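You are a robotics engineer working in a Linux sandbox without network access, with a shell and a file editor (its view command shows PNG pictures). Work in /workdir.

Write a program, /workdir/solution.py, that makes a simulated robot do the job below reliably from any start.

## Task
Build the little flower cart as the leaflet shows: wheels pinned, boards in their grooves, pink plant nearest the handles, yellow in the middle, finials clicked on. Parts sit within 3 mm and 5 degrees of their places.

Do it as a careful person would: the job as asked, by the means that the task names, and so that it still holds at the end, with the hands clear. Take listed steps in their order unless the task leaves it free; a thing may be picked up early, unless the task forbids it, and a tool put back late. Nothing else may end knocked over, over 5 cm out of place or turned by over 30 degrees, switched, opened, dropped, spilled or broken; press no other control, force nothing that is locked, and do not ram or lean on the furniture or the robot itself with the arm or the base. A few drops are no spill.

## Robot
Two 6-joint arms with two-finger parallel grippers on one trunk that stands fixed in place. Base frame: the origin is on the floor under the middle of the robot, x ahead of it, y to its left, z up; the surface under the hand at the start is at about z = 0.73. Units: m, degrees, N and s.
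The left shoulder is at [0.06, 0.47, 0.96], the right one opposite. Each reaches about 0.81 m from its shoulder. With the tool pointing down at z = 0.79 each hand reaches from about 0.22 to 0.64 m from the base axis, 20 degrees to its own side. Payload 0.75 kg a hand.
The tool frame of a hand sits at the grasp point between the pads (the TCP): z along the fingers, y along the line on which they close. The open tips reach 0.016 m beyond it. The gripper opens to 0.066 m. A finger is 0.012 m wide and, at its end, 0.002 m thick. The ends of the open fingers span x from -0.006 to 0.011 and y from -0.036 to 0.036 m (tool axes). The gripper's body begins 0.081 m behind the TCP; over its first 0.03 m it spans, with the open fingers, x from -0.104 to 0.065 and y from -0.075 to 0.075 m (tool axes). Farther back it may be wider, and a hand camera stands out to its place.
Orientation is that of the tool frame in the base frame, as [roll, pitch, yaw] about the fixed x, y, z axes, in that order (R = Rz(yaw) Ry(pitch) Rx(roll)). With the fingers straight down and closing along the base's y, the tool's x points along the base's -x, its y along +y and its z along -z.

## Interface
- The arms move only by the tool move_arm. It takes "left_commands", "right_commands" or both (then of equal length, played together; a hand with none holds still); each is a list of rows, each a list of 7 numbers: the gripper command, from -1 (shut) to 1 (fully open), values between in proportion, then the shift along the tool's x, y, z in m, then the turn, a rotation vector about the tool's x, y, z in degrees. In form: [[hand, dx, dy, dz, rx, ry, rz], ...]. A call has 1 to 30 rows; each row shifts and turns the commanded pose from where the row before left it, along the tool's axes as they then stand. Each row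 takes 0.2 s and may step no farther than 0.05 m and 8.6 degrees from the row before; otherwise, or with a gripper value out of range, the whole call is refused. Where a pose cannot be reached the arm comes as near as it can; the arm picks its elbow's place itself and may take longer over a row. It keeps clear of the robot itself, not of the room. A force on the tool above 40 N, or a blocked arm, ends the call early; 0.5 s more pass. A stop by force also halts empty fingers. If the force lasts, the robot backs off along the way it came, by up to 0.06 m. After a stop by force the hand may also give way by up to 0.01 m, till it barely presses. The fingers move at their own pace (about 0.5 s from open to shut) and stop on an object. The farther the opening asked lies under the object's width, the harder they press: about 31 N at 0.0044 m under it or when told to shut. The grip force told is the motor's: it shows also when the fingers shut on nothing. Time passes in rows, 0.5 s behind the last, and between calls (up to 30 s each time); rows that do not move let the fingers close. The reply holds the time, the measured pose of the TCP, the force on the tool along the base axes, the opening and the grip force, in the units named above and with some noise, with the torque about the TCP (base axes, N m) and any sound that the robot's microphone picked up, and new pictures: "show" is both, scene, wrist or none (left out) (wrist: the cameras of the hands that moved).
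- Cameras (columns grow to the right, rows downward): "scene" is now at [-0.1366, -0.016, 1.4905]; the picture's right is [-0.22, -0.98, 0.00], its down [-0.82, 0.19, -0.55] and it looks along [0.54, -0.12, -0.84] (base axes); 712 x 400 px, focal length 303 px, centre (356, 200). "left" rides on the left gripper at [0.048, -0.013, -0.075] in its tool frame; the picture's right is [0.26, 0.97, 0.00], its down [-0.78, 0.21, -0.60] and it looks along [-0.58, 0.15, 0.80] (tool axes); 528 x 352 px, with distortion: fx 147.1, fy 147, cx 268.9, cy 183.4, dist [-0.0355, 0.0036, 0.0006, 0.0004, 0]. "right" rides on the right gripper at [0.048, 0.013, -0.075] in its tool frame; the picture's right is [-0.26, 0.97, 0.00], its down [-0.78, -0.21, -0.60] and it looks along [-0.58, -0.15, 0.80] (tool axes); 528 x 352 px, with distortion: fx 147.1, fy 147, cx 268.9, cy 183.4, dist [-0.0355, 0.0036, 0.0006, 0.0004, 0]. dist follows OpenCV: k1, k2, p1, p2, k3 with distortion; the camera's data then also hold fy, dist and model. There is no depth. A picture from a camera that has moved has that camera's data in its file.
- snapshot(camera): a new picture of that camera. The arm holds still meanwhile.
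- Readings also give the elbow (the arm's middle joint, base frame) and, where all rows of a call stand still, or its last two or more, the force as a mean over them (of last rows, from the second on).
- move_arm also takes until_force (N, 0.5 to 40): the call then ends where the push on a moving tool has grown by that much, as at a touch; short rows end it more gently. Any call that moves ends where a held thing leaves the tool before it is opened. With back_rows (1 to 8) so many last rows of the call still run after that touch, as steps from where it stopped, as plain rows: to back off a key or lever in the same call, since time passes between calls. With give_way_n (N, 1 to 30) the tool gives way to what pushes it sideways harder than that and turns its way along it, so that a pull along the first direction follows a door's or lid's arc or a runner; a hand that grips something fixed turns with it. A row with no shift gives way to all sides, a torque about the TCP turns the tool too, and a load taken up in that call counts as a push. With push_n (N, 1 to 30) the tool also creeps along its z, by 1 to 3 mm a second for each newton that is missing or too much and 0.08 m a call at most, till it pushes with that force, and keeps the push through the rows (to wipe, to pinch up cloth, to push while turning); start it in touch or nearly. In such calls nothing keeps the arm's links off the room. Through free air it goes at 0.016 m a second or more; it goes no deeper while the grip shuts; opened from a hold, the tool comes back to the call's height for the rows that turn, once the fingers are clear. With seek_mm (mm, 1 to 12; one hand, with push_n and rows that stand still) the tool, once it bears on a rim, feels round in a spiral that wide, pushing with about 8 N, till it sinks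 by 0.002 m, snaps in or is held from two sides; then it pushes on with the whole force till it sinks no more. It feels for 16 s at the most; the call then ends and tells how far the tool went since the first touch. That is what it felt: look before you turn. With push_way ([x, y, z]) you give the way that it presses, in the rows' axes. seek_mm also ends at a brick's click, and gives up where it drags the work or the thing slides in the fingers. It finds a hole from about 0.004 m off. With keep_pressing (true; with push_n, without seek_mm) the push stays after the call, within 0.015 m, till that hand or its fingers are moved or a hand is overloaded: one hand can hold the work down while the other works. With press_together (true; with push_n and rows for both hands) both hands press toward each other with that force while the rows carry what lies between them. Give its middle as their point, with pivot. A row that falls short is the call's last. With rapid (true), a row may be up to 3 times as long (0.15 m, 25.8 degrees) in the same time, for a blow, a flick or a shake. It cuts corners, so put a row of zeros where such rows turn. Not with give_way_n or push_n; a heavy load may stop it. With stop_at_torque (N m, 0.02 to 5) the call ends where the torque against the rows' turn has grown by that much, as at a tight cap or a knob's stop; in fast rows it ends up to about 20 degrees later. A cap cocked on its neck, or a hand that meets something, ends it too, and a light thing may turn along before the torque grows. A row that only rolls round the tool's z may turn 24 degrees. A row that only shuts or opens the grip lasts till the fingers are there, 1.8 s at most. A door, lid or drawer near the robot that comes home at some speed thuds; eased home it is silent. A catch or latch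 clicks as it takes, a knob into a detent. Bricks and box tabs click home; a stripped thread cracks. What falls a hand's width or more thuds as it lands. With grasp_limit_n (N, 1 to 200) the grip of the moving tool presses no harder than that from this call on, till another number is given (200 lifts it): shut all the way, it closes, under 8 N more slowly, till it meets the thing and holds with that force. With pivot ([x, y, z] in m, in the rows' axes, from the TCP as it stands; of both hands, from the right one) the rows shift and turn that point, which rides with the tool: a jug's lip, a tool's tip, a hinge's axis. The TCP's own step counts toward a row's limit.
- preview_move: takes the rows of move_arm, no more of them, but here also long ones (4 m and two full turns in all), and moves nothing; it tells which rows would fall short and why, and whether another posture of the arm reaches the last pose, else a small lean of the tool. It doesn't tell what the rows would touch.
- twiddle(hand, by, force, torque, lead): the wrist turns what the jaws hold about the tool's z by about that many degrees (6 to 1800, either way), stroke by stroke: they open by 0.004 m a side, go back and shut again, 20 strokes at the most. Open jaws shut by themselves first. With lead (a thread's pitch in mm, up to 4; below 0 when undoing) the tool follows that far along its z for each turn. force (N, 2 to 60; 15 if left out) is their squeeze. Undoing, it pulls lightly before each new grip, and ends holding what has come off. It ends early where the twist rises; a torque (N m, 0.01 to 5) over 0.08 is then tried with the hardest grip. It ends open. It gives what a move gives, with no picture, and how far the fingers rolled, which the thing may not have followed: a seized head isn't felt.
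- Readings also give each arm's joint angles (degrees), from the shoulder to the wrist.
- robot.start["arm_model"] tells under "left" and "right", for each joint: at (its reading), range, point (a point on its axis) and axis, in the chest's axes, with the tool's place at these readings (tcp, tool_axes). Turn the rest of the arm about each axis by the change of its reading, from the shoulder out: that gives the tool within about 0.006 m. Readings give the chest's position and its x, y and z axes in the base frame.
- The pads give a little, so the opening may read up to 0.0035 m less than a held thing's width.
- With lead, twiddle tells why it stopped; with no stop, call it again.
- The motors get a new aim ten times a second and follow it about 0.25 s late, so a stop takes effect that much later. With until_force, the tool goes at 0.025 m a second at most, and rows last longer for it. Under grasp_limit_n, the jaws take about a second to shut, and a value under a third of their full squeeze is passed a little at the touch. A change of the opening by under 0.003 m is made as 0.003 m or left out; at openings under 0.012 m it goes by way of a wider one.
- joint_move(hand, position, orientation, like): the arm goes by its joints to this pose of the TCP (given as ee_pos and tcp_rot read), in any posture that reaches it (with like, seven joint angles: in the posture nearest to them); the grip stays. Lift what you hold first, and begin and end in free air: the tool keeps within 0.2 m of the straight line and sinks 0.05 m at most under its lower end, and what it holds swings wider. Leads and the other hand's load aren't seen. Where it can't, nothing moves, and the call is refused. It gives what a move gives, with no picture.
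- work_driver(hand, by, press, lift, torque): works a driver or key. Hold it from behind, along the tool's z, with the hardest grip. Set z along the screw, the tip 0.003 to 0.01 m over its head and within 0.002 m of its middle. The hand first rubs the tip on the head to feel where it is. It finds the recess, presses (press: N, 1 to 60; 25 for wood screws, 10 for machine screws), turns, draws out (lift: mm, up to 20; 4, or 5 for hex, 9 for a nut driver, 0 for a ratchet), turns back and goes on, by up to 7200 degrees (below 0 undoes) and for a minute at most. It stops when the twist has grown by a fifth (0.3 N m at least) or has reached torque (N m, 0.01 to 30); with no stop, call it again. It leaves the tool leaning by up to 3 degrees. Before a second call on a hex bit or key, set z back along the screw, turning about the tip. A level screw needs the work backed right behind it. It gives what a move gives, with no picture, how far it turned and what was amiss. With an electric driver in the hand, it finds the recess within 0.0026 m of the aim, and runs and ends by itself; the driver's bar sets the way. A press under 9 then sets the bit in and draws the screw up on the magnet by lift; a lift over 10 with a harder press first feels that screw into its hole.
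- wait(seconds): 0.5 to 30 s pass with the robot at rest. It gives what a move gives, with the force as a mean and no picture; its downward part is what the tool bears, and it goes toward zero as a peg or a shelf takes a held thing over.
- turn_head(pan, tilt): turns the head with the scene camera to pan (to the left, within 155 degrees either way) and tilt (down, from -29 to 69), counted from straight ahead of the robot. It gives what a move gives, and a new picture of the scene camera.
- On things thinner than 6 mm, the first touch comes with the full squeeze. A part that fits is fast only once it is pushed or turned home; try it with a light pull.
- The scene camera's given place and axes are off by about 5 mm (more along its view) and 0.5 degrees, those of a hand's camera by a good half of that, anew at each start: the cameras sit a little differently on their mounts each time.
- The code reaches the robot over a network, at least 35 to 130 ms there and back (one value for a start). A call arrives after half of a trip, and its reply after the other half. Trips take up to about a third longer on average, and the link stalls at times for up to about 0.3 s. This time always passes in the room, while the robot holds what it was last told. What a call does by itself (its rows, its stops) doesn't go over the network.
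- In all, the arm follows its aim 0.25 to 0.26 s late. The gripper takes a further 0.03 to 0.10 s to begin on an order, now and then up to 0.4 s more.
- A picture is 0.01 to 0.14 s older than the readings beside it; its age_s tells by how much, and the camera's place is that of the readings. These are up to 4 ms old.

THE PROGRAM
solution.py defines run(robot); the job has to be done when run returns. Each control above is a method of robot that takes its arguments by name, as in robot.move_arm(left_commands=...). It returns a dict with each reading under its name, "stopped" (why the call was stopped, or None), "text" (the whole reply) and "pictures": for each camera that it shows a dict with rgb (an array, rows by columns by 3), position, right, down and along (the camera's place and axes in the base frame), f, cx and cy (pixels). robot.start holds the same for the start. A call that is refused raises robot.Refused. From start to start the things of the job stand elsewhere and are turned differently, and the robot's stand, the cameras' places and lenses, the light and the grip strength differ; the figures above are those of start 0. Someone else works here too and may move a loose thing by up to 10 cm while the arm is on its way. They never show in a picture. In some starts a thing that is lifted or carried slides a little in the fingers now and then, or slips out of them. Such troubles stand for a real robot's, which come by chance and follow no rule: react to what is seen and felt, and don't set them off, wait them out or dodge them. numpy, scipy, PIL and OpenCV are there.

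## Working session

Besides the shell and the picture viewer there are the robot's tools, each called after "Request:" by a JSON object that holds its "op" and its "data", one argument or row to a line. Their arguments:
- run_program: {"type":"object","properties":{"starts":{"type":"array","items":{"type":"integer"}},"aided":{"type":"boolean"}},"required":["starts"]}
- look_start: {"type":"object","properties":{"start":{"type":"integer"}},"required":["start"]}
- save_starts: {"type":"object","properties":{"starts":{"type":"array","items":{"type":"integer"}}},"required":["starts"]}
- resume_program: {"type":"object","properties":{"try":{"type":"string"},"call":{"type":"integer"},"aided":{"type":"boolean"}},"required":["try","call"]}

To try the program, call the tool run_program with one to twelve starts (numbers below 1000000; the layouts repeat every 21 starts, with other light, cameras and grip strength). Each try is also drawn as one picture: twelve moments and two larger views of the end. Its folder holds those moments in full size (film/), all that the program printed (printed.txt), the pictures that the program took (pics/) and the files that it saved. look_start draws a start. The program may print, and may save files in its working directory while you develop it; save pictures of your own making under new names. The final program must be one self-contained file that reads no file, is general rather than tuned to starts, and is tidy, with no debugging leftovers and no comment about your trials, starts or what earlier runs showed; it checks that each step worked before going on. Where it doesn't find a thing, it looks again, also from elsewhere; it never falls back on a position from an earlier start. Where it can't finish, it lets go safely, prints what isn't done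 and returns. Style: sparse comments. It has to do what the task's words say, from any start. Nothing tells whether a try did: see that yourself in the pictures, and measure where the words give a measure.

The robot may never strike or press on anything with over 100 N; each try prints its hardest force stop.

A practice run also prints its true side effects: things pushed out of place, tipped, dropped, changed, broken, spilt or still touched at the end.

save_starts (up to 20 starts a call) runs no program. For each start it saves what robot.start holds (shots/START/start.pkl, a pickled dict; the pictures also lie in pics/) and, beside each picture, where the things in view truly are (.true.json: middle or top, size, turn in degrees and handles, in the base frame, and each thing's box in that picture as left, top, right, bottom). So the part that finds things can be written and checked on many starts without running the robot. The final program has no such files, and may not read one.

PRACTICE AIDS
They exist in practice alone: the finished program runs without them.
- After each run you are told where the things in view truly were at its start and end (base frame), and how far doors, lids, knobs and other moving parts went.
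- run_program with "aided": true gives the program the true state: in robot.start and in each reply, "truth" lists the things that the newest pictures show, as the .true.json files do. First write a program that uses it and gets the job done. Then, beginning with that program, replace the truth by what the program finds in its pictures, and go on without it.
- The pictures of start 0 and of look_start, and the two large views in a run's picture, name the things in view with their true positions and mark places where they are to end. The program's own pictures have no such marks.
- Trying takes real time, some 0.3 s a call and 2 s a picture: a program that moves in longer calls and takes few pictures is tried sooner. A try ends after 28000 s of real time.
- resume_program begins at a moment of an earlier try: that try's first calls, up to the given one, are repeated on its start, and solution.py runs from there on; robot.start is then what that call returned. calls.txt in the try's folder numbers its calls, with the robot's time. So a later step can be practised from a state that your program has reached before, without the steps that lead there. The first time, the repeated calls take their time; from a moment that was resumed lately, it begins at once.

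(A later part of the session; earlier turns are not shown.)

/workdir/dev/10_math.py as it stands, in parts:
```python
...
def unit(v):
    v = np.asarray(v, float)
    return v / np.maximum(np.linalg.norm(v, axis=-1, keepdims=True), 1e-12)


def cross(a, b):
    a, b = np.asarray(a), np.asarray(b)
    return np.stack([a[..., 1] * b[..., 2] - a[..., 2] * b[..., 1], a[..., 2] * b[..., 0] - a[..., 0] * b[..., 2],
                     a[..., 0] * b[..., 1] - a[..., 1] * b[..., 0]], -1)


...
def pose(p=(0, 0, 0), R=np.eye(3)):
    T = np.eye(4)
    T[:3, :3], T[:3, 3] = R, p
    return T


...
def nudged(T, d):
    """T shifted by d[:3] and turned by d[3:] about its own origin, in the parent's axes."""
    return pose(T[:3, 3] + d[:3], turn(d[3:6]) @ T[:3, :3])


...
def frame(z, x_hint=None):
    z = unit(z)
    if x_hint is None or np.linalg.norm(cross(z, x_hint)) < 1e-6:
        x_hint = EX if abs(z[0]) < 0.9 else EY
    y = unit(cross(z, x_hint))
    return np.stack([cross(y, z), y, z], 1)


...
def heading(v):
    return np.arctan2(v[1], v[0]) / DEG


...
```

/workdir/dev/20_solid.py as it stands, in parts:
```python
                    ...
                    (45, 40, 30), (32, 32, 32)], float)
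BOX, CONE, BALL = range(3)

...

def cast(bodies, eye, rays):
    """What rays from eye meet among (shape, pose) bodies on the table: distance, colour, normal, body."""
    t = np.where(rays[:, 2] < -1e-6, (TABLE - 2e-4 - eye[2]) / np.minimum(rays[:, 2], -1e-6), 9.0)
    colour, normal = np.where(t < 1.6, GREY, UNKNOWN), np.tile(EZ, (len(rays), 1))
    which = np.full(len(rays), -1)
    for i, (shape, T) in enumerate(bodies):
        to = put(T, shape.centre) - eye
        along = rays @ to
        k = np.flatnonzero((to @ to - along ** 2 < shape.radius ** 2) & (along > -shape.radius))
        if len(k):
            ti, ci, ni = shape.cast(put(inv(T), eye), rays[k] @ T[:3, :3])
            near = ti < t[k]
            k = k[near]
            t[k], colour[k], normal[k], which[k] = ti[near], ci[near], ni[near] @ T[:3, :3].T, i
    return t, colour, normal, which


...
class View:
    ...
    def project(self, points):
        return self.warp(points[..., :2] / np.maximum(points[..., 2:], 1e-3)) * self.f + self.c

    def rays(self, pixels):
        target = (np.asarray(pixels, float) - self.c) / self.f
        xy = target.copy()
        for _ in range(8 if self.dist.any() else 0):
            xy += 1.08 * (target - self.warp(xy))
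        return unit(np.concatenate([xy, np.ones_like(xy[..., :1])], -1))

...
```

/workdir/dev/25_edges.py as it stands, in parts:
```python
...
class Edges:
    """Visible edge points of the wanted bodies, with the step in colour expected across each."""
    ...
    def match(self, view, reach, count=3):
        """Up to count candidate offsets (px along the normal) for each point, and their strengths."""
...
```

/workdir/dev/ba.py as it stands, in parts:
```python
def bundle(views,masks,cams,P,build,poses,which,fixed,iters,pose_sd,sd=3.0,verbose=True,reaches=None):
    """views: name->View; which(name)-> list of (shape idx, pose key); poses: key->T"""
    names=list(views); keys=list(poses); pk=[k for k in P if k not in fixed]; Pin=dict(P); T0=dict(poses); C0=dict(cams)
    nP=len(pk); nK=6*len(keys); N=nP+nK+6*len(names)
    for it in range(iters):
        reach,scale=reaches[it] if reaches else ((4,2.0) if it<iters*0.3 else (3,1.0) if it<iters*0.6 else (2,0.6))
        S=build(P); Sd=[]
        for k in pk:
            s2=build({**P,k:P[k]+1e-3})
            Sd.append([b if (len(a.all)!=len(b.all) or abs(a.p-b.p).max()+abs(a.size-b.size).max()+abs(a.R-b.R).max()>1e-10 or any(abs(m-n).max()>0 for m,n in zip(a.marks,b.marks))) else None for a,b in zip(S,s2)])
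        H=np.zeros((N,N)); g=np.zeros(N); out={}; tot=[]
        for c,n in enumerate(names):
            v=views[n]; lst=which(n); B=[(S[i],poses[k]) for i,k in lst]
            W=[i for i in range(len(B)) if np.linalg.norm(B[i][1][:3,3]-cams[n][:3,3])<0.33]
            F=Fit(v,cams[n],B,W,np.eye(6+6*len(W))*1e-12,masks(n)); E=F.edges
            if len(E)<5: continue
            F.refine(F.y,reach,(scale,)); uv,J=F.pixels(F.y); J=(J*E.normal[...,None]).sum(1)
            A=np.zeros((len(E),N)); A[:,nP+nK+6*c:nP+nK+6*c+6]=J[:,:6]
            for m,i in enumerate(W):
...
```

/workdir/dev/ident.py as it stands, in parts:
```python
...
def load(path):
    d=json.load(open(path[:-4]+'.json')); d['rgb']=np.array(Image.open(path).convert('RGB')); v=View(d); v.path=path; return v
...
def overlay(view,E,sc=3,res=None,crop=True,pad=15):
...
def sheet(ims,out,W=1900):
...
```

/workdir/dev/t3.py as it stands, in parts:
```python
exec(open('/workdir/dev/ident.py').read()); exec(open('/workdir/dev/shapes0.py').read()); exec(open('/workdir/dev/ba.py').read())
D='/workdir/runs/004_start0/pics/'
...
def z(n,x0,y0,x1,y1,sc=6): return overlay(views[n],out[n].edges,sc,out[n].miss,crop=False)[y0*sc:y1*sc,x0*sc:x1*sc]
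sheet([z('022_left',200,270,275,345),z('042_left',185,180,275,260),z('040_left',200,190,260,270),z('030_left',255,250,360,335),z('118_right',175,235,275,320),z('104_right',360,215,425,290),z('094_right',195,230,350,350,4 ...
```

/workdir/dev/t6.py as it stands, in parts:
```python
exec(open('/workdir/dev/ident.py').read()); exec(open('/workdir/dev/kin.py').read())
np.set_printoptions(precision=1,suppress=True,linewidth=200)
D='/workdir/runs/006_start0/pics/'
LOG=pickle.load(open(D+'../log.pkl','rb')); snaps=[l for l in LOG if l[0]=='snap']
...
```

```bash
cd /workdir; cp dev/20_solid.py dev/old_solid.py; python - <<'E'
s=open('dev/20_solid.py').read()
a=s.index('BOX, CONE, BALL = range(3)'); b=s.index('def cast(bodies, eye, rays):')
new='''CORNERS = np.array(list(itertools.product((0, 1), repeat=3)))
FACES = [np.flatnonzero(CORNERS[:, axis] == end) for axis in range(3) for end in (0, 1)]
RIBS = [(i, j) for i, j in itertools.combinations(range(8), 2) if abs(CORNERS[i] - CORNERS[j]).sum() == 1]


class Block:
    """Joins two rectangles (z, x0, x1, y0, y1). `cuts` are solids taken out of it."""

    def __init__(self, colour, near, far, T=np.eye(4), cuts=(), edges=True):
        self.colour, self.cuts, self.edges = colour, cuts, edges
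        self.hull = put(T, np.array([(s[1 + i], s[3 + j], s[0]) for s in (near, far) for i in (0, 1) for j in (0, 1)]) * MM)
        quads = self.hull[FACES]
        normals = unit(cross(quads[:, 0] - quads[:, 3], quads[:, 1] - quads[:, 2]))
        self.normals = normals * np.sign((normals * (quads.mean(1) - self.hull.mean(0))).sum(1))[:, None]
        self.levels = (self.normals * quads[:, 0]).sum(1)

    def creases(self, step):
        return [stretch(self.hull[i], self.hull[j], step) for i, j in RIBS]

    def contours(self, eye, step):
        return []

    @staticmethod
    def pack(solids):
        return np.array([s.normals for s in solids]), np.array([s.levels for s in solids])

    @staticmethod
    def spans(eye, rays, normals, levels):
        rate = (rays @ normals.transpose(2, 1, 0).reshape(3, -1)).reshape(len(rays), 6, len(levels))
        t = (levels - normals @ eye).T / np.where(rate == 0, 1e-12, rate)
        return np.where(rate < 0, t, -np.inf).max(1), np.where(rate < 0, np.inf, t).min(1)

    @staticmethod
    def distance(points, normals, levels):
        d = (points @ normals.transpose(2, 1, 0).reshape(3, -1)).reshape(len(points), 3, 2, len(levels))
        d = (d - levels.T.reshape(3, 2, -1)).max(2)
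        return np.sqrt((np.maximum(d, 0) ** 2).sum(1)) + np.minimum(d.max(1), 0)

    @staticmethod
    def normal(at, normals, levels):
        return normals[np.arange(len(at)), ((normals * at[:, None]).sum(-1) - levels).argmax(1)]


def box(colour, xs, ys, zs, **more):
    return Block(colour, (zs[0], *xs, *ys), (zs[1], *xs, *ys), **more)


class Cone:
    """A frustum from a to b with radii r0 and r1."""

    def __init__(self, colour, a, b, r0, r1=None, cuts=(), edges=True):
        self.colour, self.cuts, self.edges = colour, cuts, edges
        a, b = np.multiply(a, MM), np.multiply(b, MM)
        self.T, self.length = pose(a, frame(b - a)), np.linalg.norm(b - a)
        self.r0, self.r1 = r0 * MM, (r0 if r1 is None else r1) * MM
        self.hull = put(self.T, np.concatenate([ring(r * 1.09, z, 8)[0] for r, z in ((self.r0, 0), (self.r1, self.length))]))

    def creases(self, step):
        rings = [ring(r, z, max(10, int(6.3 * r / step))) for r, z in ((self.r0, 0), (self.r1, self.length))]
        return [(put(self.T, p), t @ self.T[:3, :3].T) for p, t in rings]

    def contours(self, eye, step):
        e = put(inv(self.T), eye)
        c = np.clip((self.r0 + (self.r1 - self.r0) / self.length * e[2]) / max(np.hypot(*e[:2]), 1e-6), -1, 1)
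        ways = [rz(heading(e) + sign * np.arccos(c) / DEG)[:, 0] for sign in (1, -1)]
        return [stretch(put(self.T, u * self.r0), put(self.T, u * self.r1 + EZ * self.length), step) for u in ways]

    @staticmethod
    def pack(solids):
        return [np.array(x) for x in zip(*((s.T[:3, 3], s.T[:3, 2], s.length, s.r0, (s.r1 - s.r0) / s.length) for s in solids))]

    @staticmethod
    def spans(eye, rays, base, axis, length, r0, slope):
        o = eye - base
        oz, dz = (o * axis).sum(1), rays @ axis.T
        dz = np.where(abs(dz) < 1e-9, 1e-9, dz)
        r, dr = r0 + slope * oz, slope * dz
        a, b = 1 - dz * dz - dr * dr, rays @ o.T - oz * dz - r * dr
        a = np.where(abs(a) < 1e-12, 1e-12, a)
        disc = b * b - a * ((o * o).sum(1) - oz * oz - r * r)
        root = np.sqrt(abs(disc))
        lo = np.where((a < 0) & (dr <= 0), -np.inf, (-b - root) / a)
        hi = np.where((a < 0) & (dr > 0), np.inf, (-b + root) / a)
        t0, t1 = -oz / dz, (length - oz) / dz
        return np.where(disc > 0, np.maximum(lo, np.minimum(t0, t1)), np.inf), np.minimum(hi, np.maximum(t0, t1))

    @staticmethod
    def distance(points, base, axis, length, r0, slope):
        z = points @ axis.T - (base * axis).sum(1)
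        square = (points ** 2).sum(1)[:, None] - 2 * points @ base.T + (base ** 2).sum(1) - z * z
        side, end = np.sqrt(abs(square)) - r0 - slope * np.clip(z, 0, length), np.maximum(-z, z - length)
        return np.hypot(np.maximum(side, 0), np.maximum(end, 0)) + np.minimum(np.maximum(side, end), 0)

    @staticmethod
    def normal(at, base, axis, length, r0, slope):
        z = ((at - base) * axis).sum(1, keepdims=True)
        side = unit(unit(at - base - z * axis) - slope[:, None] * axis)
        return np.where(z < 1e-6, -axis, np.where(z > length[:, None] - 1e-6, axis, side))


class Ball:
    def __init__(self, colour, centre, r, edges=True):
        self.colour, self.cuts, self.edges = colour, (), edges
        self.centre, self.r = np.multiply(centre, MM), r * MM
        self.hull = self.centre + np.r_[np.eye(3), -np.eye(3), unit(CORNERS - 0.5)] * self.r

    def creases(self, step):
        return []

    def contours(self, eye, step):
        r, far, R = self.r, np.linalg.norm(eye - self.centre), frame(eye - self.centre)
        p, t = ring(r * np.sqrt(max(1 - (r / far) ** 2, 0)), r * r / far, max(16, int(6.3 * r / step)))
        return [(self.centre + p @ R.T, t @ R.T)]

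    @staticmethod
    def pack(solids):
        return np.array([s.centre for s in solids]), np.array([s.r for s in solids])

    @staticmethod
    def spans(eye, rays, centre, r):
        b = rays @ (eye - centre).T
        disc = b * b - ((eye - centre) ** 2).sum(1) + r * r
        return np.where(disc > 0, -b - np.sqrt(abs(disc)), np.inf), -b + np.sqrt(abs(disc))

    @staticmethod
    def distance(points, centre, r):
        return np.linalg.norm(points[:, None] - centre, axis=-1) - r

    @staticmethod
    def normal(at, centre, r):
        return unit(at - centre)


def lathe(colour, profile, **more):
    """Cones along z through a profile of (z, r)."""
    return [Cone(colour, (0, 0, z0), (0, 0, z1), r0, r1, **more)
            for (z0, r0), (z1, r1) in zip(profile, profile[1:]) if z0 != z1]


def ring(r, z, n):
    a = (np.arange(n) + 0.5) * 2 * np.pi / n
    c, s, o = np.cos(a), np.sin(a), np.zeros(n)
    return np.stack([r * c, r * s, o + z], 1), np.stack([-s, c, o], 1)


def stretch(a, b, step):
    n = max(1, int(np.linalg.norm(b - a) / step + 0.37))
    t = (np.arange(n)[:, None] + 0.5) / n
    return a + t * (b - a), np.repeat(unit(b - a)[None], n, 0)


def grouped(solids):
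    kinds = [(kind, [i for i, s in enumerate(solids) if isinstance(s, kind)]) for kind in (Block, Cone, Ball)]
    return [(kind, np.array(k), kind.pack([solids[i] for i in k])) for kind, k in kinds if k]


class Shape:
    """A union of solids; `marks` are closed curves that show as edges on it."""

    def __init__(self, solids, marks=()):
        self.solids, self.marks, self.outlines = solids, marks, {}
        self.all = solids + list({id(c): c for s in solids for c in s.cuts}.values())
        self.cut_by = [(i, self.all.index(c)) for i, s in enumerate(solids) for c in s.cuts]
        self.groups, self.filled = grouped(self.all), grouped(solids)
        self.colour = np.array([s.colour for s in self.all])
        self.hull = np.concatenate([s.hull for s in solids])
        self.centre = (self.hull.min(0) + self.hull.max(0)) / 2
        self.radius = np.linalg.norm(self.hull - self.centre, axis=1).max() + MM

    def cast(self, eye, rays):
        """Distance, colour and normal where rays from eye first meet the shape."""
        n, m = len(rays), len(self.solids)
        t0, t1 = np.empty((2, n, len(self.all)))
        for kind, k, data in self.groups:
            t0[:, k], t1[:, k] = kind.spans(eye, rays, *data)
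        t0[t0 > t1] = np.inf
        t, face = t0[:, :m].copy(), np.tile(np.arange(m), (n, 1))
        for i, c in self.cut_by * 2:
            inside = (t0[:, c] - 1e-6 <= t[:, i]) & (t[:, i] < t1[:, c])
            t[inside, i], face[inside, i] = t1[inside, c], c
        t[(t > t1[:, :m] - 1e-5) | (t < 0.002)] = np.inf
        first = t.argmin(1)
        t, face, normal = t[np.arange(n), first], face[np.arange(n), first], np.zeros((n, 3))
        for kind, k, data in self.groups:
            hit = np.flatnonzero(np.isin(face, k) & (t < np.inf))
            normal[hit] = kind.normal(eye + rays[hit] * t[hit, None], *(x[np.searchsorted(k, face[hit])] for x in data))
        return t, self.colour[face], normal * np.where(face == first, 1, -1)[:, None]

    def outline(self, eye, step):
        """Points and tangents on all edges and on the round solids' contours as seen from eye."""
        if step not in self.outlines:
            lines = [(np.zeros((0, 3)),) * 2] + [line for s in self.all if s.edges for line in s.creases(step)]
            lines += [(loop * MM, unit(np.roll(loop, -1, 0) - np.roll(loop, 1, 0))) for loop in self.marks]
            self.outlines[step] = [np.concatenate(x) for x in zip(*lines)]
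        lines = [self.outlines[step]] + [line for s in self.solids if s.edges for line in s.contours(eye, step)]
        return [np.concatenate(x) for x in zip(*lines)]

    def distance(self, points):
        """How far each point lies outside the shape; holes count as filled."""
        return np.min([kind.distance(points, *data).min(1) for kind, _, data in self.filled], 0)


'''
open('dev/20_solid.py','w').write(s[:a]+new+s[b:])
s=open('dev/ba.py').read()
old=s[s.index("            Sd.append("):s.index("        H=np.zeros")]
s=s.replace(old,"            Sd.append([b if (any(abs(m.hull-n.hull).max()>1e-10 for m,n in zip(a.all,b.all)) or any(abs(m-n).max()>0 for m,n in zip(a.marks,b.marks))) else None for a,b in zip(S,s2)])\n")
open('dev/ba.py','w').write(s)
E
cat > dev/t7.py <<'E'
exec(open('/workdir/dev/ident.py').read()); exec(open('/workdir/dev/kin.py').read())
from scipy.optimize import least_squares
np.set_printoptions(precision=2,suppress=True,linewidth=200)
D='/workdir/runs/006_start0/pics/'
names='107_left 110_right 112_left 114_right 116_left 118_right 121_left 123_right 125_left 127_right 129_left 131_right'.split()
gaps=np.repeat([66.1,50,32.9,17.1,5.9,0],2)
V=[load(D+n+'.png') for n in names]
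def mount(side):
    s=1 if side=='left' else -1
    R=np.array([[s*0.2566,-0.7755,-0.5769],[0.9665,s*0.2049,s*0.1544],[0,-0.5972,0.8021]]); return pose((0.048,-s*0.013,-0.075),Rotation.from_matrix(R).as_matrix())
def finger(p,s):
    return Shape([Block(BLACK,(16,p[0],p[1],s*p[7],s*p[2]),(-36,p[3],p[4],s*p[5],s*p[6])),
      Block(BLACK,(-36,p[3],p[4],s*p[5],s*p[6]),(-44,-16,25,s*6.5,s*25),edges=False),
      Block(BLACK,(-44,-16,25,s*6.5,s*25),(-58,-19.5,26,s*7.5,s*26),edges=False),
      Block(BLACK,(-58,-19.5,24,s*7.5,s*25),(-74,-18,20,s*9,s*25),edges=False)])
p=np.array([-1.8,8.6,2,-14,18.5,5.5,22,0]); m={'left':np.array([1.5,4.6,3.5,0,0,0]),'right':np.zeros(6)}
import builtins
TABLE=-5
def setup(p,m,n,g):
    side=n[4:]; return nudged(mount(side),m[side]*[MM,MM,MM,DEG,DEG,DEG]),[(finger(p,s),pose((0,s*g/2*MM,0))) for s in(1,-1)]
if __name__=='__main__':
  for it in range(7):
    obs=[]
    for v,n,g in zip(V,names,gaps):
        cam,B=setup(p,m,n,g); E=Edges(v,cam,B,[0,1]); E.way[:]=-unit(np.ones(3))*np.where(E.colours[:,:1]==BLACK,-1,1); E.either[:]=False; E.expected[:]=0.8
        f,st=E.match(v,14 if it<2 else 4 if it<4 else 2,1); ok=(st[:,0]>0.45)&((E.colours==BLACK).sum(1)==1)&(E.clean)&(E.local[:,2]>-0.033)
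        obs.append((E,ok,E.uv+E.normal*f))
    def res(x):
        pp=x[:8]; mm={'left':x[8:14],'right':x[14:20]}; out=[]
        for (E,ok,uv),v,n,g in zip(obs,V,names,gaps):
            cam,B=setup(pp,mm,n,g); B0=setup(p,mm,n,g)[1]
            for i in(0,1):
                k=ok&(E.body==i); h0=B0[i][0].solids[0].hull; h1=B[i][0].solids[0].hull
                L=E.local[k]; d=np.array([np.linalg.norm(cross(L-h0[a],unit(h0[b]-h0[a])),axis=1) for a,b in RIBS]).argmin(0); a,b=np.array(RIBS)[d].T
                t=(np.linalg.norm(L-h0[a],axis=1)/np.linalg.norm(h0[b]-h0[a],axis=1))[:,None]
                out.append(((v.project(put(inv(cam)@B[i][1],h1[a]+t*(h1[b]-h1[a])))-uv[k])*E.normal[k]).sum(1)/0.3)
        return np.r_[np.concatenate(out),(x[0]+x[1]-6.8)*30,x[8:11]/3,x[11:14]/0.1,x[14:17]/3,x[17:20]/0.1]
    s=least_squares(res,np.r_[p,m['left'],m['right']],loss='cauchy',f_scale=4 if it<3 else 1,max_nfev=8); p=s.x[:8]; m={'left':s.x[8:14],'right':s.x[14:]}
    print(p,m['left'],m['right'],np.median(abs(s.fun))*0.3)
  ims=[]
  for k in(0,1,6,7,8,11):
    cam,B=setup(p,m,names[k],gaps[k]); v=V[k]
    for b in B:
        for so in b[0].solids: so.edges=True
    E=Edges(v,cam,B,[0,1],spacing=2); v.rgb=255*(v.rgb/200).clip(0,1)**0.6; ims.append(overlay(v,E,2,crop=False)[:440,60:-60])
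  sheet(ims,'/workdir/pics/a.png')
E
python dev/t7.py
```

```text
[ -1.79   8.64   1.66 -17.67  19.84   4.64  22.73   0.1 ] [2.47 4.33 2.75 0.45 0.08 0.05] [ 1.   -0.13 -0.53 -1.01 -0.19 -0.09] 0.21218085650130525
[ -1.77   8.57   1.11 -20.39  18.97   5.13  23.76  -0.13] [ 1.63  3.8   3.52  0.14  0.2  -0.09] [ 0.09  0.3   0.32 -0.71 -0.02 -0.01] 0.1631176106089108
[ -1.8    8.6    1.02 -20.41  18.9    5.12  23.88  -0.12] [ 1.63  3.75  3.54  0.12  0.19 -0.11] [ 0.11  0.3   0.26 -0.72 -0.04 -0.02] 0.15480037031183205
[ -1.68   8.48   1.59 -20.73  18.56   5.25  24.83  -0.11] [ 1.63  3.53  3.48  0.01  0.24 -0.14] [ 0.09  0.59  0.17 -0.57  0.02  0.03] 0.10623985250393389
[ -1.66   8.46   1.7  -20.7   18.57   5.25  24.81  -0.11] [ 1.62  3.53  3.45  0.01  0.26 -0.15] [ 0.11  0.59  0.15 -0.56  0.02  0.03] 0.0968440768947993
[ -1.65   8.45   1.72 -20.68  18.59   5.24  24.8   -0.11] [ 1.63  3.52  3.44  0.01  0.26 -0.15] [ 0.12  0.59  0.15 -0.56  0.02  0.03] 0.09739278051419657
[ -1.65   8.45   1.74 -20.69  18.59   5.24  24.8   -0.11] [ 1.64  3.52  3.45  0.01  0.26 -0.15] [ 0.12  0.6   0.16 -0.56  0.02  0.03] 0.09721413353019351
```

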